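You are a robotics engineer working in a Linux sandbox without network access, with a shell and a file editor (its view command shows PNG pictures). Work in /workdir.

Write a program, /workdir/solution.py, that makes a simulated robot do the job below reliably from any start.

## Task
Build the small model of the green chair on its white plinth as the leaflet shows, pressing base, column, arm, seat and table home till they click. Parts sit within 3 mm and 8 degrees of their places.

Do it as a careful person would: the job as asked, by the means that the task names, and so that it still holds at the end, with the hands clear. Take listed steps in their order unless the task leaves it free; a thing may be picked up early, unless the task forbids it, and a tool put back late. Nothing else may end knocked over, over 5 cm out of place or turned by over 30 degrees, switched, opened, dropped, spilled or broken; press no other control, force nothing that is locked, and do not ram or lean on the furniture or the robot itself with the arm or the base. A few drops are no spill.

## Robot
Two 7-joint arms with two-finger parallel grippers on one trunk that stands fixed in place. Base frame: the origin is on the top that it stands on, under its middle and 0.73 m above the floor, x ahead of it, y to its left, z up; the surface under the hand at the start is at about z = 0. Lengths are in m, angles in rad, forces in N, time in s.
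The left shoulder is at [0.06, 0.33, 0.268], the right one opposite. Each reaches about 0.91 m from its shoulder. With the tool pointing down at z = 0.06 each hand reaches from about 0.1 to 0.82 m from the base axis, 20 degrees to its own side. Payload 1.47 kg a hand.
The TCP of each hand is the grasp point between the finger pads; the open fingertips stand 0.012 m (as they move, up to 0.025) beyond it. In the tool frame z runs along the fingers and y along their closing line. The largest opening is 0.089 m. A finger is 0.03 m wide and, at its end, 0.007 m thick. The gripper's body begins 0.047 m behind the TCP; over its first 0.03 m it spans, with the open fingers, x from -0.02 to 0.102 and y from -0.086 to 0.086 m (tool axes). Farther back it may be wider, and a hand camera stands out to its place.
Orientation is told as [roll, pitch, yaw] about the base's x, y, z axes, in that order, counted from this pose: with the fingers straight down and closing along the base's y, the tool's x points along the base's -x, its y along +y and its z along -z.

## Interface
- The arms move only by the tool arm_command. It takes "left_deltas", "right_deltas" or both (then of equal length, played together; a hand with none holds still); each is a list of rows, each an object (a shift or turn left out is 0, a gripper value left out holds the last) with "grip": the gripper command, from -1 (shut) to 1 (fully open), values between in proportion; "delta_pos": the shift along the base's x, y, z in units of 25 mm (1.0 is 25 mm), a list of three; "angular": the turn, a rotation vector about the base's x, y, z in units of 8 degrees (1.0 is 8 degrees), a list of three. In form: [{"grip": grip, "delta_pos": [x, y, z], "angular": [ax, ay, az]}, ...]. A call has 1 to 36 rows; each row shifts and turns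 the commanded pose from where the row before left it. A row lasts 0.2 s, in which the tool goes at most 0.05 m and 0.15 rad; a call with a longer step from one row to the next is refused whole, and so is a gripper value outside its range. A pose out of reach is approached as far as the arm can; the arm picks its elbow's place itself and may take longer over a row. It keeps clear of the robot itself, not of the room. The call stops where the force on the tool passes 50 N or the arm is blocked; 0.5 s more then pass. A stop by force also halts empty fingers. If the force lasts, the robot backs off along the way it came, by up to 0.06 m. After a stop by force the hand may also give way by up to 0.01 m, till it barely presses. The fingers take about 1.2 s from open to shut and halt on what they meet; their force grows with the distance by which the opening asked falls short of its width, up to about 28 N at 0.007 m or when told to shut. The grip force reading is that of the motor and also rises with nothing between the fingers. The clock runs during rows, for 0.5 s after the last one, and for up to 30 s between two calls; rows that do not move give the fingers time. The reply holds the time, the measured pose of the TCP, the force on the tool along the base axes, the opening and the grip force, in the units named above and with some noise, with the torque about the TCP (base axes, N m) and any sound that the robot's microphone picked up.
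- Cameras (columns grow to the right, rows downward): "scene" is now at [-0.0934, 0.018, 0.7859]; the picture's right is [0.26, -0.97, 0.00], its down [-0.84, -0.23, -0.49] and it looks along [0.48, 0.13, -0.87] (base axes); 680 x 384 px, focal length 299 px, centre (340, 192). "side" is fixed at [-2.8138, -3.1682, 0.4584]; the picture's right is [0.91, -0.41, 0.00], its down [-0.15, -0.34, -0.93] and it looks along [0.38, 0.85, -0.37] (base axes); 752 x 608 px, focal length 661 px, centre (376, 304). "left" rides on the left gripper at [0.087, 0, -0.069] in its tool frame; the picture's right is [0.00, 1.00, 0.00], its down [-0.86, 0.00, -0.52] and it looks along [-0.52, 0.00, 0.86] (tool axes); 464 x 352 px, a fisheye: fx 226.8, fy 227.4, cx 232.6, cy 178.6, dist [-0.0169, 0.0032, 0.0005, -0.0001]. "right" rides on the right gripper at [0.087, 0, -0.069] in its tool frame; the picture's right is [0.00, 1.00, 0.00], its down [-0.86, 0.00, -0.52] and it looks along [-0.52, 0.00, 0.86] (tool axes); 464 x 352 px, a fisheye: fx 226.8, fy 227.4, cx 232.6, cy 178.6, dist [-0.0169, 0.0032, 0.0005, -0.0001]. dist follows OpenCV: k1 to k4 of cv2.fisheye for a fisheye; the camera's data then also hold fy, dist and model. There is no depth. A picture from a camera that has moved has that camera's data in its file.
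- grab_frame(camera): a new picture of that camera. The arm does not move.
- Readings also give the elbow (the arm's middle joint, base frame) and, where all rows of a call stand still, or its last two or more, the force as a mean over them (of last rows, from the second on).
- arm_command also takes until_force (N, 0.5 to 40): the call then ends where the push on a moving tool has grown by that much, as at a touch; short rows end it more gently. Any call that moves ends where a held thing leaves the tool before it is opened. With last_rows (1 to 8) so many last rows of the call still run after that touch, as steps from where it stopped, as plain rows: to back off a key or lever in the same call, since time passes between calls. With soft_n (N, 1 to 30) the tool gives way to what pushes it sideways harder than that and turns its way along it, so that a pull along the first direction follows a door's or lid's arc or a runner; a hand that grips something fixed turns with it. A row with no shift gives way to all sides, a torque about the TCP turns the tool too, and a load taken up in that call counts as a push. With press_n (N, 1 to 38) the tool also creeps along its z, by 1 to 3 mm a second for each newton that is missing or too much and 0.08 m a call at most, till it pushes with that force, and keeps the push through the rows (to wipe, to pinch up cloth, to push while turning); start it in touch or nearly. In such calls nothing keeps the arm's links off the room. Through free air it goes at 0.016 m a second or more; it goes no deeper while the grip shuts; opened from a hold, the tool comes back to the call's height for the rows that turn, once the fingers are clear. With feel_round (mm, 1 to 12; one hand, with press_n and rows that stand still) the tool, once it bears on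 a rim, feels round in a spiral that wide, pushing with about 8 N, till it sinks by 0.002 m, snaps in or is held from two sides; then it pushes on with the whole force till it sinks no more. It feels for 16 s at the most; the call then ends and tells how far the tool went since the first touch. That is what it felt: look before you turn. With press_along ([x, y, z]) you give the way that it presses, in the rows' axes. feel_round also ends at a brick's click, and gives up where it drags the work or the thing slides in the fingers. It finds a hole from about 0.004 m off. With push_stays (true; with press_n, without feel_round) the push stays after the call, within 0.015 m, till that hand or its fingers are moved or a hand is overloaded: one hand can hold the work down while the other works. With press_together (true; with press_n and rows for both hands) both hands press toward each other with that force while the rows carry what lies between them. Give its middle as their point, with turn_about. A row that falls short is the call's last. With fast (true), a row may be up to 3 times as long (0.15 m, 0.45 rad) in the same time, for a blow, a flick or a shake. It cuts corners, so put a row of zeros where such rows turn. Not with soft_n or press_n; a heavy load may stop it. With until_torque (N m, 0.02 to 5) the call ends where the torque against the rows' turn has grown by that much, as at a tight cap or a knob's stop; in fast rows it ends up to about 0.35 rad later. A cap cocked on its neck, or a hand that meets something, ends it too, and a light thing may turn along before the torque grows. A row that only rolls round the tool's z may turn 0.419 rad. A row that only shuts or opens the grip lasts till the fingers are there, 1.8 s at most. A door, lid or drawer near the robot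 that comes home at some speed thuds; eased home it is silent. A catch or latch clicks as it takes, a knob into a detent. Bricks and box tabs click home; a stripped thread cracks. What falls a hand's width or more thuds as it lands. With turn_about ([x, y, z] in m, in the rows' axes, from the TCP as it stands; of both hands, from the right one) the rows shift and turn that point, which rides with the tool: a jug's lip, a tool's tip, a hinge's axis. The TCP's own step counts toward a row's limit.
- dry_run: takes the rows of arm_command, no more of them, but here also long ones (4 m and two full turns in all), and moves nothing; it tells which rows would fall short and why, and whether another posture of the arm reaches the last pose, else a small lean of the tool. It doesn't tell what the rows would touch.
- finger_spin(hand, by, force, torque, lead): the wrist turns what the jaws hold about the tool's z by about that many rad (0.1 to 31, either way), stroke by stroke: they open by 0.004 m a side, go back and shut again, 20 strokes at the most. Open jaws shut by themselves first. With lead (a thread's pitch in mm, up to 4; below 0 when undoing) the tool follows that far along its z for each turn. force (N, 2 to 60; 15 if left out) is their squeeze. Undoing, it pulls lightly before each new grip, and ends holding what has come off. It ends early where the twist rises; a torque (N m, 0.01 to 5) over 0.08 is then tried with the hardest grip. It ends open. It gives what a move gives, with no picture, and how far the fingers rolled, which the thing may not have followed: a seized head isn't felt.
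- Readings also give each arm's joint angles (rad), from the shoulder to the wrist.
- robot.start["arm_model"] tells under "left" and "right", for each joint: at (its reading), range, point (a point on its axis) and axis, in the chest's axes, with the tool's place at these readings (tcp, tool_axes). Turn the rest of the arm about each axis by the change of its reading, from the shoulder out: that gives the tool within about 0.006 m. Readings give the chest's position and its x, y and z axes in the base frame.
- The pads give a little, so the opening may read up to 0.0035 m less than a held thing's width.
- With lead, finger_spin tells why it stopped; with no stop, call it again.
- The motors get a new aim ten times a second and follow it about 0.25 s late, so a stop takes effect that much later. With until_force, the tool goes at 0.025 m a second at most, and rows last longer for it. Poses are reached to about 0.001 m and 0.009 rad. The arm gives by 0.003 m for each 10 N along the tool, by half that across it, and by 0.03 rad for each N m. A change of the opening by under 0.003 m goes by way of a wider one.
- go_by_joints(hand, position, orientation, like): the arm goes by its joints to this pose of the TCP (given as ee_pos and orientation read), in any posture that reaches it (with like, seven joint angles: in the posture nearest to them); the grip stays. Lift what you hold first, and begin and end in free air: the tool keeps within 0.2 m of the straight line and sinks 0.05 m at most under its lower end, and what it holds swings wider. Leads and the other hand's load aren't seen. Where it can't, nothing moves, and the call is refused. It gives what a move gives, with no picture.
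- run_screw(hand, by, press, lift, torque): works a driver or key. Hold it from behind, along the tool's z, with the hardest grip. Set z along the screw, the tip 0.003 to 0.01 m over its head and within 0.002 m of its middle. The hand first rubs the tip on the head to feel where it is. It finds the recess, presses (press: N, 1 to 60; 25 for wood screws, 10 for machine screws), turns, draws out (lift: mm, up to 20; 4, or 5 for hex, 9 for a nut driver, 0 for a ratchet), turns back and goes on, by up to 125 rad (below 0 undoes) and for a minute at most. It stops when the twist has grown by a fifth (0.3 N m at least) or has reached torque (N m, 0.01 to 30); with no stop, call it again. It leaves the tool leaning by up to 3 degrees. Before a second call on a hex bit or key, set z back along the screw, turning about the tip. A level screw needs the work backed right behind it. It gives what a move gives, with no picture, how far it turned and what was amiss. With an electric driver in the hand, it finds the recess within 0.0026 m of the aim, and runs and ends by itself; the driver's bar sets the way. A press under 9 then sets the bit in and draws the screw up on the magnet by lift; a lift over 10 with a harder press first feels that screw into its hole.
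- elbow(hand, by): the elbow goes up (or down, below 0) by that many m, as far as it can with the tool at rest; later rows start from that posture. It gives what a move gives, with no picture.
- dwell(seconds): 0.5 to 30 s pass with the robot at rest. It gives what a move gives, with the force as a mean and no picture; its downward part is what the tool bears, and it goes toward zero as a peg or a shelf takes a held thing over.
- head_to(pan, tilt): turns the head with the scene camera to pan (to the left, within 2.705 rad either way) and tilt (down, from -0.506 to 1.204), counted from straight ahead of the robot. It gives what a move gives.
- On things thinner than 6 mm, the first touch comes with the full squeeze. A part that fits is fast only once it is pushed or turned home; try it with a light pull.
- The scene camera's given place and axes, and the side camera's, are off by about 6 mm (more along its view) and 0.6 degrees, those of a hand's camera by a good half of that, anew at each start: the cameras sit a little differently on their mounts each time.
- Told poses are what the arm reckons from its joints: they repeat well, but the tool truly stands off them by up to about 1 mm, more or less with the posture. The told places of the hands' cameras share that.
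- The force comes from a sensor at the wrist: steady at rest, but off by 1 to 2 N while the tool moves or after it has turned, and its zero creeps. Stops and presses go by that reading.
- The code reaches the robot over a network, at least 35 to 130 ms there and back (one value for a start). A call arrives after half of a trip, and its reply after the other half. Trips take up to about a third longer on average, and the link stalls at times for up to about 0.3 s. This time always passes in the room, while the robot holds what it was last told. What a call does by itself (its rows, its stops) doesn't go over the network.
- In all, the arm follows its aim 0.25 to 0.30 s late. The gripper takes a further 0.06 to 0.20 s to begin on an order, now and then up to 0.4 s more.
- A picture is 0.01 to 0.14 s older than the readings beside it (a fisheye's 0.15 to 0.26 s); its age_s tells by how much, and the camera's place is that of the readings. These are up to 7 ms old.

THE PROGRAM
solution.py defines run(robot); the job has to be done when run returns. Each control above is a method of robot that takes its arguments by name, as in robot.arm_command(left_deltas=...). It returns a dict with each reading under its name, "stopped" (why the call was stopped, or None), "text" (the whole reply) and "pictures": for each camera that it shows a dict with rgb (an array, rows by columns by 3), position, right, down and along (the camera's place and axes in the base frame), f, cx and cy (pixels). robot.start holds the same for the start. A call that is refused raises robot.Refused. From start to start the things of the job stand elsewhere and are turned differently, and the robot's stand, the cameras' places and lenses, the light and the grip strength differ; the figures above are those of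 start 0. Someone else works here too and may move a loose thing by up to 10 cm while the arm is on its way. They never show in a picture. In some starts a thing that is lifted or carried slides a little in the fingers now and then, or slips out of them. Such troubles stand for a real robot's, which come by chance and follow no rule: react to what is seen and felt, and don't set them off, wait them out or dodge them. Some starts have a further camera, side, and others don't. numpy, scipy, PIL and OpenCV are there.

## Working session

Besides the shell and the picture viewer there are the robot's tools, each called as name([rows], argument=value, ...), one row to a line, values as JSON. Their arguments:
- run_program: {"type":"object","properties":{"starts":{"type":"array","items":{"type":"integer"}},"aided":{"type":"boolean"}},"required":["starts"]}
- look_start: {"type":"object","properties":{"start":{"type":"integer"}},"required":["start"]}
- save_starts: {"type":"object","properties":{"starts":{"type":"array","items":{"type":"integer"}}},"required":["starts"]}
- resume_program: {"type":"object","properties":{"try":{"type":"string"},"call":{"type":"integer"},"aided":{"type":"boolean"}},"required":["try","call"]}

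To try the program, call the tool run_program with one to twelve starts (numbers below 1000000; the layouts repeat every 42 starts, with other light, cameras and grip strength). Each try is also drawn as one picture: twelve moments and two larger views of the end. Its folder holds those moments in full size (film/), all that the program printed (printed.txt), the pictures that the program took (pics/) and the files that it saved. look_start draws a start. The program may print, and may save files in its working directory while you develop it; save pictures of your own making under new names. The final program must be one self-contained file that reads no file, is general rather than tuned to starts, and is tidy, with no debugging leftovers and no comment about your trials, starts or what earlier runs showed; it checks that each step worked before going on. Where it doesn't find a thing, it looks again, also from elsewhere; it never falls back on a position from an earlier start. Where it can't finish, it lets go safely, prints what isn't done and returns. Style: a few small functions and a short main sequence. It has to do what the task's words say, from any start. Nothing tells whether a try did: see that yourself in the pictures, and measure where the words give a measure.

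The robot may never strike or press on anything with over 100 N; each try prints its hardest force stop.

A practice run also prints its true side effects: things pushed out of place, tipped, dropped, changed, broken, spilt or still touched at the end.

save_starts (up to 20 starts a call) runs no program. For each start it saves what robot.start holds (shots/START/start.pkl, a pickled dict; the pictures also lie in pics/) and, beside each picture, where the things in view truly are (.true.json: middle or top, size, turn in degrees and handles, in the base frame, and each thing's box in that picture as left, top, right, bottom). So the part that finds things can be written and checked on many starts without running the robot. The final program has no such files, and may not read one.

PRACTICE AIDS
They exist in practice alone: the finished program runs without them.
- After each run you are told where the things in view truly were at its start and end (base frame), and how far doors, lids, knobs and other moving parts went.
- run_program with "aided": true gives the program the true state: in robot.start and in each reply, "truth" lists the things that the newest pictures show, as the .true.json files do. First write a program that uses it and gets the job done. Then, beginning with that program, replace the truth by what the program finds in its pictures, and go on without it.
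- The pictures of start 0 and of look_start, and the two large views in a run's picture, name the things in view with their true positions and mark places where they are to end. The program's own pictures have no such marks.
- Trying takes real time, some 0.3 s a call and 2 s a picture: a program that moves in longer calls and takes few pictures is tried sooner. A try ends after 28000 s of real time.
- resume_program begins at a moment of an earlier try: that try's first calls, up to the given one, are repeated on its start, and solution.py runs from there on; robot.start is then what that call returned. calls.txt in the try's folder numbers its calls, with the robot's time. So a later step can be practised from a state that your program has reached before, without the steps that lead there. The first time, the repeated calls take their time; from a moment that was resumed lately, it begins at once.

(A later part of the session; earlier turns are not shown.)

```bash
cd /workdir && cat src/d_arm.py src/e_parts.py
```

```text
# ---------------------------------------------------------------- arm kinematics

# Spheres (x, y, z, radius in mm from the shoulder) round each link of the left arm at zero joint angles.
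LINK_SPHERES = [
    [(0, 0, -280, 64), (0, 0, -210, 50), (0, 0, -160, 50), (0, 0, -110, 50), (0, 0, -55, 52), (0, 0, 0, 62)],
    [(0, -50, 0, 52), (0, -85, 0, 52), (0, -90, 55, 48), (0, -80, 110, 52), (0, -40, 115, 52), (0, 0, 125, 58),
     (0, 0, 175, 48)],
    [(0, 0, 220, 50), (20, 0, 260, 52), (52, 0, 293, 54), (52, 40, 293, 46)],
    [(52, 82, 293, 48), (15, 85, 335, 44), (-22, 80, 375, 48), (-25, 40, 380, 46), (-25, 0, 385, 52),
     (-25, 0, 440, 45)],
    [(-25, 0, 490, 44), (-25, 0, 535, 44), (-25, 30, 585, 40), (-25, 42, 635, 44)],
    [(-25, -10, 635, 43), (-25, -50, 635, 45), (-65, -35, 635, 45), (-101, 0, 630, 52), (-101, 0, 680, 43),
     (-101, 0, 720, 43)]]
MAST = np.array([(-0.01, 0, z, 0.06 if z < 0.13 else 0.04) for z in np.arange(0, 0.75, 0.04)] + [(-0.06, 0, 0.78, 0.11)])
# The angles within which each joint is kept, and about how far it moves the hand for each radian.
USUAL = np.array([(-1.9, 1.9), (-0.8, 9), (-1.9, 1.9), (-9, 9), (-9, 9), (0.15, 9), (-9, 9)])
LEVERS = np.array([0.5, 0.5, 0.4, 0.5, 0.3, 0.3, 0.12])
ARM_GAP, ROOM = 0.018, 0.015
TRAVEL_GAPS = np.array([0.022, 0.025, 0.035])  # for the arm, the hand and its load


class Arm:
    """Kinematics of one 7-joint arm: spherical shoulder, offset elbow and offset wrist."""

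    def __init__(self, model, chest):
        self.axes = unit(np.array(model["axis"]))
        self.points = np.array(model["point"]) + chest
        self.tool = shift(model["tcp"] + chest)
        self.tool[:3, :3] = np.array(model["tool_axes"]).T
        self.limits = np.array(model["range"])
        links = self.links(-np.array(model["at"]))
        self.points = np.array([apply(link, p[None])[0] for link, p in zip(links, self.points)])
        self.axes = np.round([link[:3, :3] @ axis for link, axis in zip(links, self.axes)])
        self.tool = links[6] @ self.tool
        self.tool[:3, :3] = np.round(self.tool[:3, :3])
        self.link = np.repeat(range(6), [len(spheres) for spheres in LINK_SPHERES])
        self.body = np.concatenate(LINK_SPHERES) * MM * [1, np.sign(self.points[0, 1]), 1, 1]
        self.body[:, :3] += self.points[0]

    def links(self, joints):
        """Displacement of each link from the zero posture, shape (..., 7, 4, 4)."""
        joints = np.asarray(joints)
        links = np.zeros(joints.shape + (4, 4))
        turns = Rotation.from_rotvec((joints[..., None] * self.axes).reshape(-1, 3)).as_matrix()
        links[..., :3, :3] = turns.reshape(joints.shape + (3, 3))
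        links[..., :3, 3] = self.points - (links[..., :3, :3] @ self.points[..., None])[..., 0]
        links[..., 3, 3] = 1
        for k in range(1, 7):
            links[..., k, :, :] = links[..., k - 1, :, :] @ links[..., k, :, :]
        return links

    def limited(self, joints, margin=0.12):
        return joints.clip(*(self.limits + [margin, -margin]).T).clip(*USUAL.T)

    def pose(self, joints):
        return self.links(joints)[..., 6, :, :] @ self.tool

    def spheres(self, joints):
        centres = apply(self.links(joints)[..., self.link, :, :], self.body[:, None, :3])[..., 0, :]
        return np.concatenate([centres, self.body[:, 3:] + 0 * centres[..., :1]], -1)

    def postures(self, pose, margin=0.12):
        """Elbow-up postures that reach a pose, one for each sampled angle of the last joint."""
        shoulder, elbow, wrist, flange = self.points[[0, 3, 5, 6]]
        upper, lower = elbow - shoulder, wrist - elbow
        sign = self.axes.sum(1)
        q7 = np.linspace(*self.limits[6], 701)
        last = pose @ inv(self.tool)
        r6 = last[:3, :3] @ Rotation.from_rotvec(-q7[:, None] * self.axes[6]).as_matrix()
        reach = apply(last, flange[None]) + r6 @ (wrist - flange) - shoulder
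        bend = (dot(reach, reach) - upper @ upper - lower @ lower) / (2 * norm(upper) * norm(lower))
        q4 = np.arccos(np.clip(bend, -1, 1)) + np.arctan2(upper[0], upper[2]) - np.arctan2(lower[0], lower[2])
        r4 = Rotation.from_rotvec(q4[:, None] * Y).as_matrix()
        line, aim = unit(upper + r4 @ lower), unit(reach)
        across, axis6 = np.cross(line, Y), r6[:, :, 1]
        side = axis6 - aim * dot(aim, axis6)[:, None]
        cos = -dot(r4[:, :, 2], line) * dot(aim, axis6) / (dot(r4[:, :, 2], across) * norm(side) + 1e-12)
        up = np.cross(aim, unit(side))
        swivel = cos[:, None] * unit(side) + (np.sqrt(np.clip(1 - cos ** 2, 0, 1)) * np.sign(up[:, 2]))[:, None] * up
        swivel = unit(swivel)
        r3 = np.stack([aim, np.cross(swivel, aim), swivel], 2) @ np.stack([line, 0 * line + Y, across], 1)
        rest = np.swapaxes(r3 @ r4, 1, 2) @ r6
        q5, q6 = np.arctan2(-rest[:, 0, 1], rest[:, 1, 1]), np.arctan2(-rest[:, 2, 0], rest[:, 2, 2])
        found = []
        for s in (1, -1):
            q1, q3 = np.arctan2(s * r3[:, 1, 2], s * r3[:, 0, 2]), np.arctan2(s * r3[:, 2, 1], -s * r3[:, 2, 0])
            q2 = s * np.arccos(np.clip(r3[:, 2, 2], -1, 1))
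            joints = np.column_stack([q1, q2, q3, q4, q5, q6, q7 * sign[6]]) * sign
            found.append(joints[(joints == self.limited(joints, margin)).all(1) & (abs(bend) < 1) & (abs(cos) < 1)])
        found = np.concatenate(found)
        return found[np.unique(np.cumsum(norm(np.diff(found, axis=0, prepend=0))) // 0.12, True)[1]]


# ---------------------------------------------------------------- keeping clear

def within(columns, corners, margin):
    """Those points, given as columns, that are in or near the box round some corners."""
    low, high = np.float32([corners.min(0) - margin, corners.max(0) + margin])[..., None]
    return columns.compress(((columns > low) & (columns < high)).all(0), 1)


class Surroundings:
    """What one arm has to keep clear of: walls (planes), things (points) and robot parts (spheres)."""

    def __init__(self, arm, walls, points, spheres):
        self.arm, self.walls, self.spheres = arm, walls, spheres
        self.points, self.tree = points.T.astype(np.float32, order="C"), cKDTree(thinned(points, 7 * MM), compact_nodes=False)

    def wall_gap(self, points):
        return (points @ self.walls[:, :3].T + self.walls[:, 3]).min(-1)

    def sphere_gap(self, points):
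        return (cdist(points.reshape(-1, 3), self.spheres[:, :3]) - self.spheres[:, 3]).min(1).reshape(points.shape[:-1])

    def arm_gap(self, joints):
        """Least clearance of the moving links in each posture."""
        spheres = self.arm.spheres(joints)
        centres, radii = spheres[..., self.arm.link > 0, :3], spheres[..., self.arm.link > 0, 3]
        gap = np.minimum(self.wall_gap(centres), self.tree.query(centres, distance_upper_bound=0.1)[0])
        gap = (np.minimum(np.minimum(gap, centres[..., 2]), self.sphere_gap(centres) - 0.015) - radii).min(-1)
        wrist, base = spheres[..., self.arm.link > 4, None, :], spheres[..., None, self.arm.link < 2, :]
        own = norm(wrist[..., :3] - base[..., :3]) - wrist[..., 3] - base[..., 3]
        return np.minimum(gap, own.min((-1, -2)) - 0.005)

    def thing_gaps(self, pose, opening, margin=ROOM):
        """How far the points of things near the gripper are from it."""
        shape, local = gripper(opening), inv(pose).astype(np.float32)
        near = local[:3, :3] @ within(self.points, apply(pose, shape.corners), margin) + local[:3, 3:]
        gaps = [(planes[:, :3] @ within(near, hull.points, margin) + planes[:, 3:]).max(0)
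                for hull, planes in zip(shape.hulls, shape.faces)]
        return np.concatenate(gaps)

    def hand_gap(self, pose, opening, joints=None, margin=ROOM):
        """Least clearance of the gripper; the robot itself counts as nearer than it is."""
        corners, spheres = apply(pose, gripper(opening).corners), self.spheres
        if joints is not None:
            spheres = np.r_[spheres, self.arm.spheres(joints)[self.arm.link < 5]]
        ranges = gripper(opening).tree.query(apply(inv(pose), spheres[:, :3]), distance_upper_bound=0.17)[0] - spheres[:, 3]
        gap = min(self.wall_gap(corners).min(), corners[:, 2].min(), (ranges.min() - 0.036) * margin / ROOM)
        return self.thing_gaps(pose, opening, margin).min(initial=gap) if gap > 0 else gap

    def load_gap(self, points):
        gap = np.minimum(self.tree.query(points, distance_upper_bound=0.04)[0], points[:, 2])
        return min(gap.min(), self.wall_gap(points).min(), self.sphere_gap(points).min())

    def strain(self, joints, gaps):
        """How awkward postures are: the elbow to the side, joints near their limits, links near something."""
        low, high = self.arm.limits.T + [[0.4, 0.4, 0.4, 0.4, 0.4, 2.4, 0.4], [-0.4, -0.4, -0.4, -0.75, -0.4, -0.4, -0.4]]
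        return (2 * self.arm.links(joints)[..., 2, 2, 1] ** 2 + 0.1 * joints[..., 2] ** 2 + 0.1 * joints[..., 4] ** 2
                + 600 * np.maximum(0.06 - gaps, 0) ** 2 + 3 * norm(joints - np.clip(joints, low, high)) ** 2)

    def postures(self, pose, opening, near=None, roomy=False):
        """Clear postures for a pose, the most comfortable first; if `roomy`, only those with room to spare."""
        if self.hand_gap(pose, opening) > roomy * ROOM and len(joints := self.arm.postures(pose)):
            gaps = self.arm_gap(joints)
            strain = self.strain(joints, gaps)
            order = np.argsort(strain + (0 if near is None else 0.05 * norm(joints - near) ** 2))
            usable = (gaps > ARM_GAP + roomy * ROOM) & (strain * roomy < 1.2)
            yield from (q for q in joints[order[usable[order]]][:24:3] if self.hand_gap(pose, opening, q) > roomy * 0.005)

    def like(self, pose, opening, joints):
        """The clear posture for a pose that is much like a given one, if there is one."""
        found = sorted(self.arm.postures(pose, 0.05), key=lambda q: norm(q - joints))[:4]
        yield from itertools.islice((q for q in found if norm(q - joints) < 0.8 and self.arm_gap(q) > 0.7 * ARM_GAP
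                                     and self.hand_gap(pose, opening, q) > 0), 1)

    def slack(self, joints, opening, load):
        """Clearances of arm, hand and load, up to what travelling needs."""
        pose = self.arm.pose(joints)
        gaps = [self.arm_gap(joints), self.hand_gap(pose, opening, joints, TRAVEL_GAPS[1]),
                self.load_gap(apply(pose, load)) if len(load) else 1]
        return np.minimum(gaps, TRAVEL_GAPS)

    def route(self, start, goal, opening, load):
        """Postures that lead from start to goal through free air. Ways branch out from either end till two meet."""
        slack = functools.cache(lambda *joints: self.slack(np.array(joints), opening, load))

        def free(a, b):
            """Only near its ends may a stretch be as tight as those are."""
            length = norm((a - b) * LEVERS)
            shares = RANDOM.permutation(np.linspace(0, 1, int(length / 0.012) + 3))[:, None]
            steps = a + (b - a) * shares
            near_a, near_b = (slack(*end) + 0.04 * ramp(way * length, 0.04, 0.25) for end, way in ((a, shares), (b, 1 - shares)))
            needs = np.minimum(np.minimum(near_a, near_b), TRAVEL_GAPS) - 2 * MM
            return (self.arm_gap(steps) >= needs[:, 0]).all() and all((slack(*q) >= need).all() for q, need in zip(steps, needs))

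        ways, others, way = [], [[goal]], [start]
        for _ in range(600):
            if len(way) == 1 or (slack(*way[-1]) >= np.minimum(slack(*way[-2]), 0.7 * TRAVEL_GAPS)).all() and free(*way[-2:]):
                other = min(others, key=lambda other: norm((other[-1] - way[-1]) * LEVERS))
                if free(way[-1], other[-1]):
                    return shortened(way + other[::-1] if way[0] is start else other + way[::-1], free)
                ways.append(way)
            if len(ways) > len(others) or RANDOM.random() < 0.3:
                ways, others = others, ways
            way = ways[RANDOM.integers(len(ways))]
            way = way + [self.stopover(way[-1], others[-1][-1])]
        return None

    def stopover(self, joints, toward):
        """A random posture, either with the hand drawn back and raised, or on the way toward another."""
        size = RANDOM.random()
        step = RANDOM.uniform((-0.1, -0.1, 0), (0.1, 0.1, 0.35)) * size
        if RANDOM.random() < 0.5 and len(found := self.arm.postures(shift(step) @ behind(self.arm.pose(joints), 0.1 * size))):
            return found[norm((found - joints) * LEVERS).argmin()]
        return self.arm.limited(joints + ((toward - joints) * RANDOM.random(7) + RANDOM.normal(0, 0.3, 7)) * size)


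def shortened(way, free):
    """The stops after the first on a way, without those that can be skipped."""
    far = next((k for k in range(len(way) - 1, 1, -1) if free(way[0], way[k])), 1)
    return [way[far]] + shortened(way[far:], free) if len(way) > 1 else []


# ---------------------------------------------------------------- the kit (mm, each part as it stands when built in)

CUPS = [(80 * np.cos(k * 72 * DEG), 80 * np.sin(k * 72 * DEG)) for k in range(5)]
SWING = np.array([-0.8, 0.6, 0])
BOARD = 12
HOLDER = (-103.9, -4.9)
# Rows across the seat's shell, front edge first: x, z, half width, and how far its sides bend away in x and z.
SEAT_ROWS = np.array([
    (-69.6, 9.4, 47.7, 1.2, 2.2), (-64.4, 13.2, 55.5, 0.5, 1.5), (-56.2, 15.4, 60.1, -0.2, 1.8),
    (-29.5, 14, 59.9, -3.6, 5.1), (6.1, 11.2, 59.2, -6.3, 8.3), (34.8, 12.1, 57.9, -9, 9.9),
    (50.2, 17.5, 56.4, -12.3, 9.3), (60.3, 31.4, 52.6, -14.9, 8.5), (63.5, 50.3, 53.8, -14.3, 6.4),
    (69.1, 77.1, 55.3, -10.6, 3.2), (74.3, 106.3, 53.5, -6, 0.3), (76.8, 114.2, 51.7, -5.5, 0.1),
    (80, 119.3, 46, -4.9, -0.3)])


def seat_point(row, side):
    x, z, width, dx, dz = (np.interp(row, range(len(SEAT_ROWS)), column) for column in SEAT_ROWS.T)
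    return np.array([x + side ** 2 * dx, side * width, z + side ** 2 * dz])


def seat_normal(row, side):
    return unit(np.cross(seat_point(row + 0.5, side) - seat_point(row - 0.5, side),
                         seat_point(row, side + 0.1) - seat_point(row, side - 0.1)))


def seat_shape():
    patches = [[seat_point(r, s) + seat_normal(r, s) * skin
                for r in (row, row + 1) for s in (side, side + 1 / 3) for skin in (-1.3, 1.3)]
               for row in range(len(SEAT_ROWS) - 1) for side in np.arange(-3, 3) / 3]
    return Shape(patches, [box((-7.5, 7.5), (-7.5, 7.5), (0, 8)), box((-28, 32), (-24, 24), (7, 9))], 4)


def star_shape():
    leg = np.r_[box([9], (-3.5, 3.5), (19, 33.4)), box([80], (-3.5, 3.5), (2, 8.6))]
    legs = [apply(turn(Z * k * 72 * DEG), leg) for k in range(5)]
    return Shape([post(11.4, 13, 44), post(7, 0, 13)] + legs + [post(5.7, 0, 10.3, cup) for cup in CUPS])


def arm_shape():
    path = [SWING * out + Z * up for out, up in [(8, 4.2), (90, 4.2), (97.1, 7.1), (100, 14.2), (100, 68)]]
    return Shape([box((-8, 8), (-8, 8), (0, 8)), post(5.8, 67.5, 81, SWING * 100)]
                 + [rod(a, b, 3.3) for a, b in zip(path, path[1:])], [post(3, 81, 89, SWING * 100)])


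def table_shape():
    plate = np.concatenate([post(5, 8.5, 15, (x, y)) for x in (-85.5, 5) for y in (-117, 10)])
    return Shape([plate, post(13, -1, 15, HOLDER), box((-6.5, 6.5), (-6.5, 6.5), (0, 10))])


def plinth_shape():
    fittings = [post(12, 16, 20.5, cup) for cup in CUPS] + [post(3, 16, 40), box((-105, -93), (-35, 35), (16, 23.5))]
    return Shape([box((-111, 101), (-109, 109), (15.5, 16))], [box((-111, 101), (-109, 109), (0, 15.5))] + fittings, 4)


def holder_shapes():
    board = Shape([box((-142, 142), (-100, 100), (0, 12))],
                  [box((38, 100), (-32, 9), (12, 25)), box((-47, -27), (60, 80), (12, 26)), post(4, 12, 28, (-42, -72))], 4)
    rails = [box((-28, 49), (y - 4, y + 4), (12, 28)) for y in (-15, -100)]
    slots = [box((x - 7, x + 7), (47, 117), (12, 20)) for x in (-46, 2)]
    return [board, Shape([box((-62, 62), (-127, 127), (0, 12))], rails + slots, 4),
            Shape([box((-22, 22), (-110, 110), (0, 12))], [], 4)]


class Thing:
    """Something on the bench, with the tone that tells it from the rest. Its pose is None till it is found."""

    def __init__(self, name, shape, tone, pose=None):
        self.name, self.shape, self.tone, self.pose = name, shape, tone, pose

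    def points(self):
        return apply(self.pose, self.shape.points)

    def distance(self, points):
        return self.shape.distance(apply(inv(self.pose), points))

    def middle(self, pose=None):
        return apply(self.pose if pose is None else pose, self.shape.middle[None])[0]


class Part(Thing):
    """A loose part of the model.

    `rests` are the sides that it may be set down on, `folds` is in how many ways it fits when turned about its
    axis, and `looks` is in how many it looks the same. `depth` (mm) is how far it slides into its place.
    `twins` are turns after which it could be mistaken for itself.
    """

    def __init__(self, name, shape, tone, grasps, rests=(-Z,), folds=1, looks=None, depth=9, clicks=False, twins=()):
        super().__init__(name, shape, tone)
        self.twins = twins
        self.rests, self.folds, self.looks, self.depth, self.clicks = rests, folds, looks or folds, depth * MM, clicks
        self.grasps = list(grasps)
        self.parent, self.target, self.sure, self.failures = None, np.eye(4), 0, 0

    @functools.cache
    def allows(self, index):
        """Whether the part's own shape leaves room for one of its grasps."""
        grasp = self.grasps[index]
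        return gripper(grasp.width + 4 * MM).distance(apply(inv(grasp.first), self.shape.points)).min() > 0

    def guesses(self, count):
        """Upright or on any face of its hull, turned any way."""
        hull = ConvexHull(self.shape.corners)
        sides = np.diff(hull.points[hull.simplices], axis=1)
        areas = norm(np.cross(sides[:, 0], sides[:, 1]))
        down = hull.equations[RANDOM.choice(len(areas), count, p=areas / areas.sum()), :3]
        tilts = unit(np.cross(down + 1e-6 * X, -Z)) * np.arccos(-down[:, 2:]) * (RANDOM.random((count, 1)) < 0.6)
        return Rotation.from_rotvec(RANDOM.uniform(-np.pi, np.pi, (count, 1)) * Z) * Rotation.from_rotvec(tilts)

    def resting(self, down):
        """The pose, about the origin, in which it comes to rest when it is set on one of its sides."""
        centre, faces = self.shape.points.mean(0), ConvexHull(self.shape.corners).equations
        for _ in range(9 * (self.looks < ROUND)):
            down = faces[np.argmin(faces[:, :3] @ down / (faces[:, :3] @ centre + faces[:, 3])), :3]
        pose = turn(unit(np.cross(down + 1e-6 * X, -Z)) * np.arccos(-down[2])) @ shift(-centre)
        return shift(-Z * apply(pose, self.shape.corners)[:, 2].min()) @ pose


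# A `firm` grasp bears the press into place; a `propped` one is lowered till the pads' edges rest on the part.
# `first` is the tool's pose on the part till the fingers shut, and `pose` is that once it hangs between them.
Grasp = collections.namedtuple("Grasp", "first pose width cost firm propped")


def pinches(point, along, closing, width, leans, depths, sides=(0,), rolls=(0,), cost=0.0, firm=True, propped=False):
    """Grasps (mm, degrees) whose pads meet a point at some depth from their tips and some way to their side.

    The hand is first rolled about the direction `along`, then leaned away from it.
    """
    for roll, lean in itertools.product(rolls, leans):
        pose = tool_pose(np.multiply(point, MM), along, closing) @ turn(Z * roll * DEG) @ turn(Y * lean * DEG)
        for depth, side in itertools.product(depths, sides):
            tool = pose @ shift(-side * MM, 0, depth * MM - fingertip(width * MM))
            for flip in (1, -1):
                risk = cost + (side / 13) ** 2 + 0.15 * abs(depth - depths[0])
                yield Grasp(*[tool * [flip, flip, 1, 1]] * 2, width * MM, risk, firm, propped)


def fan(most, step=15, middle=0):
    return range(middle - most, middle + most + (most < 180), step)


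def card(name, tone, thickness, length, height, folds):
    grasps = [*pinches((0, 0, height - 7), -Z, X, thickness, fan(45), (8,)),
              *pinches((0, 0, height - 5), -Z, Y, length, fan(180, 10), (2, 0.5), (-10, 0, 10), cost=1)]
    shape = Shape([box((-thickness / 2, thickness / 2), (-length / 2, length / 2), (0, height))])
    return Part(name, shape, tone, grasps, (X, -X), folds)


def castor():
    hood = lathe([(3.8, 0.2), (6.4, 3), (8.1, 7), (8.1, 8.7), (7.3, 12), (5.9, 15)])
    grasps = [*pinches((0, 0, 9), -Z, Y, 16.7, range(0, 190, 10), (2.5, 0.5), (-11, -7, 0, 7, 11)),
              *pinches((0, 0, 12), -Z, Y, 16.7, range(0, 80, 10), (2.5, 1), (-12, -7, 7, 12), cost=0.7),
              *pinches((0, 0, 19), -Z, Y, 4.4, range(0, 80, 10), (2,), (-12, -7, 0, 7, 12), cost=0.7)]
    return Part("castor", Shape([hood], [post(2.2, 0, 21.7)], 1.5), "black", grasps, (-Z, unit(0.45 * X - Z), X), ROUND, depth=6)


def star_base():
    grasps = list(pinches((0, 0, 40), -Z, Y, 22.7, fan(45), (5,), rolls=fan(12, 12)))
    grasps += pinches((55, 0, 12), -Z, Y, 7, fan(180), (6, 3), cost=1.5)
    return Part("star base", star_shape(), "dark", grasps, folds=5, clicks=True)


def column():
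    shape = Shape([post(6, 0, 46)], [post(4, 46, 60), post(7, 60, 63), box((-3.5, 3.5), (-3.5, 3.5), (63, 79))])
    grasps = pinches((0, 0, 73), -Z, Y, 7.2, range(0, 100, 10), (6, 3, 1), (-11, -7, 0, 7, 11))
    return Part("column", shape, "dark", grasps, (X,), folds=4, looks=ROUND, depth=27, clicks=True, twins=half_turns(23 * Z, [X]))


def swing_arm():
    grasps = list(pinches(SWING * 30 + Z * 4.2, SWING, Z, 6.8, fan(40, 10, 90), (3, 1.5), (-8, 0, 8), fan(180)))
    for out, up, axis, width in [(15, 4.2, SWING, 8), (65, 4.2, SWING, 6.8), (100, 42, Z, 6.8), (100, 74, Z, 11.6)]:
        grasps += pinches(SWING * out + Z * up, axis, np.cross(Z, SWING), width, fan(90, 15, 90), (width / 2, 1.5), (-9, 0, 9),
                          fan(180), cost=0.5, firm=False)
    twins = half_turns(SWING * 47 + Z * 42, [Z, SWING]) + half_turns(SWING * 100 + Z * 4.2, [Z - SWING])
    return Part("swing arm", arm_shape(), "dark", grasps, depth=18, clicks=True, twins=twins + [a @ twins[2] for a in twins[:2]])


def seat():
    back = turn(Y * 17.7 * DEG)[:3]
    grasps = [*pinches((74.2, 0, 108), -back[:, 2], back[:, 0], 5, fan(45), (16, 10, 4)),
              *pinches((-62, 0, 13), X + 0.35 * Z, Z, 5, fan(30), (10,), cost=1.5, firm=False)]
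    for row, side in itertools.product((3, 4.4, 8.5, 9.5), (-0.85, 0.85)):
        inward = seat_point(row, 0.8 * side) - seat_point(row, 1.2 * side)
        grasps += pinches(seat_point(row, side), inward, seat_normal(row, side), 5, fan(45), (8,), cost=1.5, firm=False)
    slants = [shift(Z * 0.016) @ turn(X * angle * DEG) @ shift(Z * -0.016) for angle in (-28, 28)]
    grasps += [Grasp(grasp.pose @ slant, grasp.pose, 0.012, grasp.cost + 2, False, False) for grasp in grasps for slant in slants]
    return Part("seat", seat_shape(), "green", grasps, clicks=True, twins=half_turns((52, 0, 12), [Z - 0.77 * X]))


def table():
    grasps = [*pinches((-90, HOLDER[1], 16.5), -Z - X, Y, 26.3, [0], [22], [-16.5], cost=-1.5, propped=True),
              *pinches((*HOLDER, 10), -Z, Y, 26.3, fan(180, 10), (7, 4, 2), (-10, -5, 5, 10), fan(30, 10), firm=False)]
    return Part("table", table_shape(), "dark", grasps, clicks=True, twins=half_turns((-40, -53.5, 12), [X, Y, Z]))


def bottle():
    shape = Shape([lathe([(8.1, 0), (9.1, 1.5), (9.1, 26.7), (4.1, 36.8)])], [post(3.8, 36.8, 45)])
    grasps = [*pinches((0, 0, 22), -Z, Y, 18.4, range(0, 130, 10), (6, 3), (-11, -7, 0, 7, 11)),
              *pinches((0, 0, 6), -Z, Y, 18.4, fan(30, 15, 90), (5,), (-11, 0, 11), cost=1, firm=False),
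              *pinches((0, 0, 22.5), X, Z, 45, fan(30), (5,), cost=1, firm=False)]
    return Part("bottle", shape, "blue", grasps, (-Z, X), ROUND, depth=14, twins=half_turns(17 * Z, [X]))


def kit():
    return [seat(), table(), star_base(), card("sign", "red", 3.6, 60, 30, 2), card("tablet", "grey", 4, 53, 35, 1),
            bottle(), swing_arm(), column(), *[castor() for _ in CUPS]]


def fixtures():
    leaflet = Shape([[(x, y, 2 * x) for x in (0, 25) for y in (-210, 210)] + [(25, 0, 0)]],
                    [[(x, y, z) for x, z in [(0, 0), (135, 266), (195, 0)] for y in (-210, 210)]], 10)
    return [Thing("leaflet", leaflet, "white"),
            *[Thing(name, shape, "oak") for name, shape in zip(("parts board", "table rest", "strip"), holder_shapes())]]


# The sockets and slots that the holders have for parts: the holder, and the place on it.
SOCKETS = {"column": ("parts board", (-37, 70, 12)), "sign": ("table rest", (-46, 82, 12)),
           "tablet": ("table rest", (2, 82, 12))}
# The leaflet's steps: the part, what it goes on, and the place on that.
STEPS = [("sign", "plinth", (-99.2, 0, 15.5)), *[("castor", "plinth", (*cup, 16)) for cup in CUPS],
         ("star base", "plinth", (0, 0, 31)), ("column", "star base", (0, 0, 18.3)),
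         ("swing arm", "column", (0, 0, 62)), ("seat", "swing arm", (0, 0, 8.7)), ("table", "swing arm", (-79.3, 60.6, 80.5)),
         ("tablet", "table", (-82, -67, 10)), ("bottle", "table", (*HOLDER, 1.5))]
```

```bash
cd /workdir && cat src/f_find.py src/g_robot.py
```

```text
# ---------------------------------------------------------------- finding things in pictures

CELL = 4 * MM


def lattice(low, high, cell):
    return np.stack(np.meshgrid(*[np.arange(a, b + cell / 2, cell) for a, b in zip(low, high)], indexing="ij"), -1)


def cover(view, things):
    """Mask of the pixels that show these things."""
    mask = np.zeros(view.grey.shape, np.uint8)
    for thing in things:
        for hull in thing.shape.hulls:
            corners = apply(thing.pose, hull.points)
            corners = corners if len(corners) > 8 else np.linspace(corners, corners[:, None], 5).reshape(-1, 3)
            if (apply(inv(view.pose), corners)[:, 2] > 0).all():
                cv2.fillConvexPoly(mask, cv2.convexHull(view.project(corners).round().astype(np.int32)), 1)
    return cv2.dilate(mask, np.ones((3, 3)))


def bench_mask(view, walls):
    """Mask of the pixels that look down between the walls and the robot."""
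    rays, walls = view.pixel_rays(), np.r_[walls, [[1, 0, 0, 0.04]]]
    ends = view.eye + rays * view.eye[2] / np.maximum(-rays[..., 2:], 0.01)
    return cv2.resize(((ends @ walls[:, :3].T + walls[:, 3]).min(-1) > 0).astype(np.float32), view.grey.shape[::-1])


def seen(views, images, masks, points):
    """For each point, the mean of the images over the views that show it, the near ones counting most."""
    total = np.zeros(points.shape[:-1] + (3,))
    for view, image, mask in zip(views, images, masks):
        weight = 1 / dot(points - view.eye, points - view.eye)[..., None]
        total[..., :2] += weight * sample(np.dstack([image * mask, mask]).astype(np.float32), view.project(points))
        total[..., 2:] += weight
    return total[..., 0] / np.maximum(total[..., 1], 0.35 * total[..., 2])


def find_walls(views):
    """Planes along the far and the left edge of the bench's wooden top."""
    cells = lattice((0.1, -0.7, 0), (1.1, 1.2, 0), 5 * MM)[:, :, 0]
    wood = seen(views, [tones(view.rgb)["wood"] for view in views], [view.clear for view in views], cells) > 0.5
    patches = ndimage.label(ndimage.binary_opening(wood, np.ones((7, 7))))[0]
    large = (patches > 0) & (np.bincount(patches.ravel())[patches] > 600)
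    far, left = cells[large.sum(1) > 15, 0, 0].max(), cells[0, large.sum(0) > 25, 1].max()
    return np.array([[-1, 0, 0, far - 0.005], [0, -1, 0, left - 0.005]])


def find_clutter(views, low, high, known):
    """Tall things that are no part of the kit: no view shows the bench or a known thing through them."""
    points = lattice((*low[:2], 0.06), (*high[:2], 0.3), 8 * MM)
    images = [(1 - tones(view.rgb)["wood"]) * (1 - cover(view, known)) for view in views]
    solid = np.ones(points.shape[:3], bool)
    for level in range(points.shape[2]):
        below = solid[..., level].copy()
        solid[below, level:] = seen(views, images, [view.clear for view in views], points[below, level])[:, None] > 0.85
    patches, count = ndimage.label(solid[..., 0], np.ones((3, 3)))
    for patch in range(1, count + 1):
        cloud = points[solid & (patches == patch)[..., None]]
        if cloud[:, 2].max() > 0.1:
            corners = (np.r_[cloud, cloud * (X + Y)][:, None] / MM + box((-9, 9), (-9, 9), [9])).reshape(-1, 3)
            yield Thing("clutter", Shape([corners[ConvexHull(corners).vertices]], spacing=8), None, np.eye(4))


def find_fixture(thing, views, low, high, others):
    """The pose of something that lies flat on the bench, facing the robot: its tone inside, another round it."""
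    cells, reach = lattice((*low[:2], 0.0119), (*high[:2], 0.0119), 2 * MM)[:, :, 0], 0.24
    votes = [np.where(cover(view, others), -1, 2 * match[thing.tone] - match["wood"] - match["white"])
             for view in views for match in [tones(view.rgb)]]
    votes, best = seen(views, votes, [view.clear for view in views], cells), []
    offsets = lattice((-reach, -reach, 0.0119), (reach, reach, 0.0119), 2 * MM)[:, :, 0]
    gap = Shape([np.concatenate(thing.shape.hulls[0].points / MM * [[X + Y + Z], [X + Y]])]).distance(offsets)
    inside, ring = (gap < 0) * (1 + 5 * (gap > -0.015)), (gap < 0.018) & (thing.shape.distance(offsets) > 0.003)
    for yaw in range(-20, 21):
        kernel = ndimage.rotate(inside / inside.sum() - ring / ring.sum(), yaw, reshape=False, order=1)
        scores = cv2.filter2D(votes, -1, kernel, borderType=cv2.BORDER_REPLICATE)
        best.append((scores.max(), scores.argmax(), yaw))
    score, cell, yaw = max(best)
    pose = shift(cells.reshape(-1, 3)[cell] * (X + Y)) @ turn(Z * yaw * DEG)
    return fit(thing, pose, views, others, (5, 4, 3, 2, 2), LEVEL), score


@functools.cache
def probes(shape, count=60):
    """Points on a shape, and points just beside it."""
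    faces = np.concatenate([surface_points(hull, shape.spacing) for hull in shape.hulls[:shape.coloured]])
    eyes = shape.middle + unit(RANDOM.normal(size=(12, 3)))
    beside = np.concatenate([point + out * 7 * MM for point, out in (shape.outline(eye, MM) for eye in eyes)])
    return np.r_[RANDOM.choice(thinned(faces, shape.spacing), count), RANDOM.choice(beside, count)]


def apart(shape, pose, other):
    """How far two poses of a shape differ, turns that map it onto itself not counting."""
    return shape.distance(apply(inv(pose) @ other, shape.corners)).max()


def blobs(volume, radius):
    """The cells round which most of a volume's weight lies within about a radius."""
    weight = [ndimage.gaussian_filter(np.maximum(volume, 0), share * radius / CELL, truncate=2.5, mode="nearest")
              for share in (0.4, 1)]
    weight = weight[0] - 0.8 * weight[1]
    peaks = np.argwhere((weight == ndimage.maximum_filter(weight, 5)) & (weight > 0.15 * weight.max()))
    return peaks[np.argsort(-weight[tuple(peaks.T)])[:6]]


def likely_poses(part, volume, cell, place):
    """Climb from many random poses round a cell to a few, with scores, in which a part fills the blob there."""
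    size, local = part.shape.radius, probes(part.shape)
    pivot, first = local[:len(local) // 2].mean(0), np.maximum(cell - int(2 * size / CELL) - 4, 0)
    volume = volume[tuple(map(slice, first, cell + int(2 * size / CELL) + 5))]
    count, offsets = int(80 + 3000 * size), (np.argwhere(volume > -1) + first - cell) * CELL
    weights = np.maximum(volume.ravel(), 1e-6) ** 2 * (norm(offsets) < 1.2 * size)
    turns, places = part.guesses(20 * count).as_matrix(), RANDOM.choice(offsets, 20 * count, p=weights / weights.sum())
    places -= dot(turns, RANDOM.choice(local[:len(local) // 2] - pivot, (20 * count, 1)))
    for blur in (0.12, 0.06, 0):
        blurred = ndimage.gaussian_filter(volume, blur * size / CELL)
        for _ in range(8):
            tries = max(3, count // len(places)) if len(places) <= count else 1
            steps = RANDOM.normal(0, MM + 0.6 * blur * size, (len(places), tries, 6)) * (np.arange(tries) > 0)[:, None]
            swings = Rotation.from_rotvec(steps[..., 3:].reshape(-1, 3) / (size + 0.01)).as_matrix()
            turns, places = swings.reshape(-1, tries, 3, 3) @ turns[:, None], places[:, None] + steps[..., :3]
            cells = (turns @ (local - pivot).T + places[..., None]) / CELL + (cell - first)[:, None]
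            on, beside = np.split(ndimage.map_coordinates(blurred, np.moveaxis(cells, 2, 0), order=1, mode="nearest"), 2, -1)
            scores = on.mean(-1) - np.maximum(beside, 0).mean(-1) * (1 - 6 * blur)
            keep = np.argsort(-scores.max(1))[:int(np.clip(0.85 * len(places), 16, count))]
            turns, places, scores = (values[keep, scores.argmax(1)[keep]] for values in (turns, places, scores))
    found = []
    for score, attitude, offset in zip(scores, turns, places):
        pose = shift(place + offset) @ turn(rotvec(attitude)) @ shift(-pivot)
        if len(found) < 4 and all(apart(part.shape, pose, other) > 0.12 * size + MM for _, other in found):
            found.append((score, pose))
    return found


def credit(thing, pose, views, others):
    """How believable a pose is: its outline is seen, and the thing neither hovers nor sinks into the bench or another."""
    points = apply(pose, thing.shape.corners)
    gaps = np.min([other.distance(points) for other in others], 0)
    gap, sunk = min(points[:, 2].min(), max(gaps.min(), 0)), np.mean(gaps < 0)
    return agreement(thing, pose, views, others) - 0.3 * ramp(abs(gap), 2 * MM, 8 * MM) - 0.5 * ramp(sunk, 0.5, 0.7)


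def marked(part, poses, points, views, image):
    """For each pose, the mean of an image (a function of the view) at those points (mm) of a part that it shows."""
    scores = np.zeros(len(poses))
    for view in views:
        values = sample(image(view), view.project(apply(poses, points * MM)))
        for k, eye in enumerate(apply(inv(poses), view.eye[None])[:, 0]):
            scores[k] += np.mean(values[k] * (part.shape.depth(eye, unit(points * MM - eye)) > norm(points * MM - eye) - 3 * MM))
    return scores / len(views)


def stem_direction(centre, views):
    """Which way a castor's stem points from its round body: a small spot, paler than that and bluer than wood."""
    ways = thinned(unit(lattice(-np.ones(3), np.ones(3), 2 / 15).reshape(-1, 3)), 0.06)
    scores = 0.02 * ways[:, 2] - (ways[:, 2] < -0.72)
    for view in views:
        image, half = view.rgb @ np.float32([-0.6, 0, 1]), round(5 * MM / PIXEL / norm(view.eye - centre))
        lines = [cv2.line(np.zeros([2 * half + 1] * 2, np.uint8), half - end, half + end, 1)
                 for end in (half * turns(np.eye(4), 16)[:8, :2, 0]).round().astype(int)]
        spots = image - np.max([cv2.morphologyEx(image, cv2.MORPH_OPEN, line) for line in lines], 0)
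        shine = sample(cv2.GaussianBlur(spots.clip(0, 0.3), (0, 0), 1), view.project(centre + ways * 0.013)) ** 0.5
        scores += (shine - np.median(shine)) * (ways @ unit(centre - view.eye) < 0.7) / len(views)
    return unit(np.exp(scores / 0.01) @ ways)


def right_way_round(part, pose, views):
    """Tell poses of much the same outline apart, by a castor's stem, the sign's lettering, the tablet's screen or the table's cup."""
    def print_on(view):
        blue, square = view.rgb[..., 2], np.ones([int(8 * MM / PIXEL / norm(view.eye - pose[:3, 3]) + 2) | 1] * 2)
        return cv2.morphologyEx(blue, cv2.MORPH_TOPHAT, square).clip(0, 0.6) if part.name == "sign" else -blue.clip(0.4, 1)

    if part.name == "castor":
        centre = apply(pose, 8 * MM * Z[None])[0]
        stem = stem_direction(centre, views)
        tilt = np.interp(np.arccos(stem[2]) / DEG, (12, 14, 60, 72, 95, 105), (0, 14, 60, 90, 90, 129))  # as it can rest
        return shift(centre) @ turn(Z * np.arctan2(stem[1], stem[0])) @ turn(Y * tilt * DEG) @ shift(-8 * MM * Z)
    if part.name == "table":
        poses = pose @ [np.eye(4), *part.twins]
        return poses[marked(part, poses, post(7, -1, 15, HOLDER), views, lambda view: tones(view.rgb)["dark"]).argmax()]
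    if part.name in ("sign", "tablet"):
        poses = pose @ [np.eye(4), *half_turns(part.shape.middle / MM, [X, Y, Z])]
        marks = box((-1.8, 1.8) if part.name == "sign" else [2], range(-18, 19, 3), [19])
        return poses[np.argmax(marked(part, poses, marks, views, print_on) + poses[:, 2, 2].round())]
    return tool_pose(pose[:3, 3], pose[:3, 2], np.cross(Z, pose[:3, 2])) if part.looks == ROUND and pose[2, 2] < 0.9 else pose


def stem_stands(pose, views):
    """Whether steep views show the bright tip of a castor's stem, against its black body, just over some place."""
    offsets = lattice((-0.007, -0.007, 0), (0.007, 0.007, 0), 0.5 * MM).reshape(-1, 1, 3)
    tip, body = (np.log(0.06 + np.array([sample(view.rgb[..., 2], view.project(apply(pose, lathe([ring]) * MM) + offsets))
                                         for view in views])) for ring in ((1, 21.5), (4.3, 16)))
    contrast = (tip.mean(-1) - np.percentile(body, 70, axis=-1)).mean(0)
    log("  stem", contrast.max(), offsets[contrast.argmax()] / MM)
    return contrast.max() > 0.55 and norm(offsets[contrast.argmax(), 0]) < 3.5 * MM


def grounded(part, pose, views, others):
    """Refit a part that seems to rest on the bench or on a board, so that it does."""
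    gaps = apply(pose, part.shape.corners)[:, 2].min() - np.array([0, BOARD * MM])
    gap = min(gaps, key=abs)
    return fit(part, shift(-Z * gap) @ pose, views, others, (4, 2), LEVEL) if abs(gap) < 3 * MM and part.shape.radius < 0.05 else pose


class Search:
    """Looks for parts within a box, from what a set of views shows there besides the known things."""

    def __init__(self, views, low, high, known, walls):
        self.views, self.points, self.known = views, lattice(low, high, CELL), list(known)
        hiding = [thing for thing in known if thing.shape.middle[2] > 0.03 or isinstance(thing, Part)]
        self.masks = [(view.clear * (1 - cover(view, hiding)), bench_mask(view, walls)) for view in views]
        self.taken, self.volumes = self.points[..., 2] < -MM, {}
        for thing in known:
            self.exclude(thing, -MM)

    def exclude(self, thing, margin):
        corners = apply(thing.pose, thing.shape.corners)
        near = ((self.points > corners.min(0) - margin) & (self.points < corners.max(0) + margin)).all(-1)
        self.taken[near] |= thing.distance(self.points[near]) < margin

    def volume(self, tone):
        """How well each cell matches a tone; beyond the bench only a mismatch counts. A coarse glance comes first."""
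        if tone not in self.volumes:
            images = [tones(view.rgb)[tone].astype(np.float32) for view in self.views]
            masks = [shown * np.maximum(bench, image < 0.3) for image, (shown, bench) in zip(images, self.masks)]
            spread = [cv2.dilate(image, np.ones((9, 9))) for image in images]
            glance = seen(self.views, spread, masks, self.points[::3, ::3, ::3]) > 0.45
            promising = glance[np.ix_(*[np.minimum(np.arange(1, n + 1), n - 1) // 3 for n in self.taken.shape])]
            self.volumes[tone], promising = np.zeros(self.taken.shape, np.float32), promising & ~self.taken
            self.volumes[tone][promising] = seen(self.views, images, masks, self.points[promising]) ** 3
        return np.where(self.taken, -0.5, self.volumes[tone])

    def guesses(self, part):
        """Rows of (score, pose, doubt): in its holder's socket, where it was before, and where its tone is seen."""
        volume = self.volume(part.tone)
        girth = int(0.9 * sum(hull.area for hull in part.shape.hulls) ** 0.5 / CELL)
        volume -= ndimage.grey_opening(np.where(self.taken, 1, volume), (girth, girth, 1), mode="nearest") * ~self.taken
        found = sorted([(*guess, FREE) for cell in blobs(volume, part.shape.radius)
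                        for guess in likely_poses(part, volume, cell, self.points[tuple(cell)])], key=lambda row: -row[0])
        best, (holder, socket) = found[0][0] if found else 0, SOCKETS.get(part.name, (None, None))
        return ([(best + 0.15, thing.pose @ shift(np.multiply(socket, MM)), LEVEL) for thing in self.known if thing.name == holder]
                + [(best, part.pose, FREE)] * (part.pose is not None) + found[:8])

    def fitted(self, part, score, guess, doubt):
        middle = part.middle(guess)
        views = sorted(self.views, key=lambda view: norm(middle - view.eye) / (view.shows(middle) + 0.1))[:6]
        reach = (0.005 + 0.2 * part.shape.radius) / PIXEL / norm(middle - views[0].eye)
        pose = fit(part, guess, views, self.known, np.geomspace(max(reach, 3), 2, 6).round(), doubt)
        return score, credit(part, pose, views, self.known), pose, views

    def find(self, part):
        """The pose in which the views show a part, and how believable it is."""
        found = []
        for enough in (0.65, 0.65, 0.55, 0.5):
            if all(row[1] < enough for row in found):
                found += [self.fitted(part, *guess) for guess in self.guesses(part)]
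                for score, _, pose, _ in sorted(found, key=lambda row: row[0] + row[1])[-1:]:
                    found += [self.fitted(part, score, pose @ twin, FREE) for twin in part.twins]
        log(part.name, *[x for f in sorted(found, key=lambda f: -f[0] - f[1])[:2] for x in f[:3]])
        _, sure, pose, views = max(found, key=lambda row: row[0] + row[1], default=(0, 0, None, None))
        return grounded(part, right_way_round(part, pose, views), views, self.known) if found else None, sure


# ---------------------------------------------------------------- the robot

class Rig:
    """The robot, with its newest readings and with what it knows of the room."""

    def __init__(self, robot):
        self.robot, self.reading, self.clicks = robot, robot.start, 0
        chest = np.array(robot.start["chest position"])
        self.arms = {hand: Arm(robot.start["arm_model"][hand], chest) for hand in HANDS}
        self.cameras = {hand: Camera(robot.start["pictures"][hand]) for hand in HANDS}
        self.aim = {hand: self.pose(hand) for hand in HANDS}
        self.things, self.built, self.loads, self.parked = [], {}, {}, {}
        self.walls, self.model, self.moved, self.bumps = None, None, "right", 0

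    def call(self, control, **arguments):
        self.reading = getattr(self.robot, control)(**arguments)
        self.clicks += "snap" in str(self.reading.get("heard"))
        for hand, (part, grasp) in list(self.loads.items()):
            part.pose = self.pose(hand) @ inv(grasp)
            if self.opening(hand) < 1.5 * MM:
                del self.loads[hand]
                part.pose, part.sure = shift(-Z * part.points()[:, 2].min()) @ part.pose, 0
                raise Failed(f"the {part.name} slipped out of the fingers")
        return self.reading["stopped"]

    def pose(self, hand):
        pose = shift(self.reading[hand + "_ee_pos"])
        pose[:3, :3] = Rotation.from_euler("xyz", self.reading[hand + "_orientation"]).as_matrix() * [-1, 1, -1]
        return pose

    def joints(self, hand):
        return np.array(self.reading[hand + "_joint angles"])

    def opening(self, hand):
        return self.reading[hand + "_grip_width"]

    def force(self, hand):
        return np.array(self.reading[hand + "_contact_force"])

    def others(self, *without):
        return [thing for thing in self.things if thing not in without and thing.pose is not None]

    def surroundings(self, hand, without=(), other_parked=False):
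        """What is in a hand's way."""
        other, arm = OTHER[hand], self.arms[OTHER[hand]]
        joints = self.parked[other] if other_parked and other in self.parked else self.joints(other)
        points = [thing.points() for thing in self.others(*without, *self.loads.get(hand, [])[:1])]
        points.append(apply(arm.pose(joints), gripper(self.opening(other)).points))
        return Surroundings(self.arms[hand], self.walls, np.concatenate(points), np.r_[MAST, arm.spheres(joints)])

    def load_points(self, hand):
        if hand not in self.loads:
            return np.zeros((0, 3))
        thing, grasp = self.loads[hand]
        return apply(inv(grasp), thinned(thing.shape.points, 8 * MM))

    def travel(self, hand, poses, like=None):
        """Go through free air to the first of some poses to which there is a way; tells whether there was one."""
        room, opening = self.surroundings(hand), self.opening(hand)
        goals = (goal for pose in poses for goal in itertools.islice(
            room.postures(pose, opening, self.joints(hand), True) if like is None else room.like(pose, opening, like), 1))
        for goal in itertools.islice(goals, 5):
            for _ in range(3):
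                route = room.route(self.joints(hand), goal, opening, self.load_points(hand))
                if route is None:
                    log("no route", hand, self.joints(hand), goal)
                    break
                if all(self.swing(hand, joints) for joints in route):
                    return True
                room.spheres = room.spheres + [0, 0, 0, 0.01]
        return False

    def swing(self, hand, goal):
        """One straight stretch in joint space, halved where it bows out far. Where that is refused, rows go part of it."""
        start, self.moved = self.joints(hand), hand
        places = self.arms[hand].pose(np.linspace(start, goal, 9))[:, :3, 3]
        bow = norm(places - np.linspace(places[0], places[-1], 9)).max()
        if bow > 0.12 or places[:, 2].min() < places[[0, -1], 2].min() - 0.03:
            return self.swing(hand, (start + goal) / 2) and self.swing(hand, goal)
        for share in np.linspace(0, 1, int(norm(goal - start) / 0.4) + 2)[1:]:
            if self.take_posture(hand, goal):
                break
            if self.slide(hand, self.arms[hand].pose(start + (goal - start) * share)):
                return False
        if self.reading["stopped"]:
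            self.bumps += 1
            self.walls[:2, 3] -= 0.015
            self.take_posture(hand, start)
            raise Failed("an arm met something on its way")
        return abs(np.diff(self.arms[hand].spheres([goal, self.joints(hand)]), axis=0)).max() < 0.03

    def take_posture(self, hand, joints):
        pose = self.arms[hand].pose(joints)
        orientation = Rotation.from_matrix(pose[:3, :3] * [-1, 1, -1]).as_euler("xyz")
        try:
            self.move(hand, pose, "go_by_joints", {"hand": hand, "position": pose[:3, 3].tolist(),
                                                   "orientation": orientation.tolist(), "like": joints.tolist()})
        except self.robot.Refused:
            log("refused", hand, self.joints(hand), joints, str(__import__("sys").exc_info()[1])[-120:])
            return False
        return True

    def move(self, hand, pose, control, arguments):
        try:
            self.call(control, **arguments)
        finally:
            self.aim[hand] = self.pose(hand) if self.reading["stopped"] or distance(self.pose(hand), pose) > 3 * MM else pose

    def slide(self, hand, pose, step=0.015, **limits):
        """Go to a pose in a straight line; tells whether something stopped the hand."""
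        way, swing = (pose - self.aim[hand])[:3, 3], rotvec(pose @ inv(self.aim[hand]))
        count = int(np.clip(np.ceil(max(norm(way) / step, norm(swing) / 0.1)), 1, 36))
        row = {"delta_pos": (way / count / 0.025).tolist(), "angular": (swing / count / (8 * DEG)).tolist()}
        self.move(hand, pose, "arm_command", {hand + "_deltas": [row] * count, **limits})
        return self.aim[hand] is not pose

    def nudge(self, hand, way, step=0.015, **limits):
        return self.slide(hand, shift(way) @ self.aim[hand], step, **limits)

    def grip(self, hand, opening, rest=0):
        self.call("arm_command", **{hand + "_deltas": [{"grip": float(np.clip(opening / WIDE * 2 - 1, -1, 1))}] + [{}] * rest})
        return self.opening(hand)

    def view(self, hand, picture):
        view, other = View(picture, self.cameras[hand]), OTHER[hand]
        own = self.arms[hand].spheres(self.joints(hand))[self.arms[hand].link < 5]
        view.mask_robot([(gripper(self.opening(h)), self.pose(h)) for h in HANDS],
                        np.r_[MAST, own, self.arms[other].spheres(self.joints(other))])
        return view

    def picture(self, hand):
        """A view from a hand at rest, which also tells where exactly the hand has come to stand."""
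        self.call("dwell", seconds=0.5)
        view = self.view(hand, self.robot.grab_frame(camera=hand)["pictures"][hand])
        self.aim[hand] = shift((view.told @ inv(CAMERA) - self.pose(hand))[:3, 3] / 2) @ self.pose(hand)
        return view

    def park(self, *hands):
        """Hold hands open and high in front of their shoulders, with their cameras looking down."""
        for hand in sorted(hands, key=lambda hand: hand != self.moved) * 2:
            pose = pointing_down(self.arms[hand].points[0] + (0.36, -0.03, 0.26), np.pi, 20 * DEG)
            if abs(self.pose(hand) - pose).max() < 0.02 or self.travel(hand, [pose], self.parked.get(hand)):
                self.parked.setdefault(hand, self.joints(hand))
                if self.opening(hand) < 0.08 and hand not in self.loads:
                    self.grip(hand, WIDE)
```

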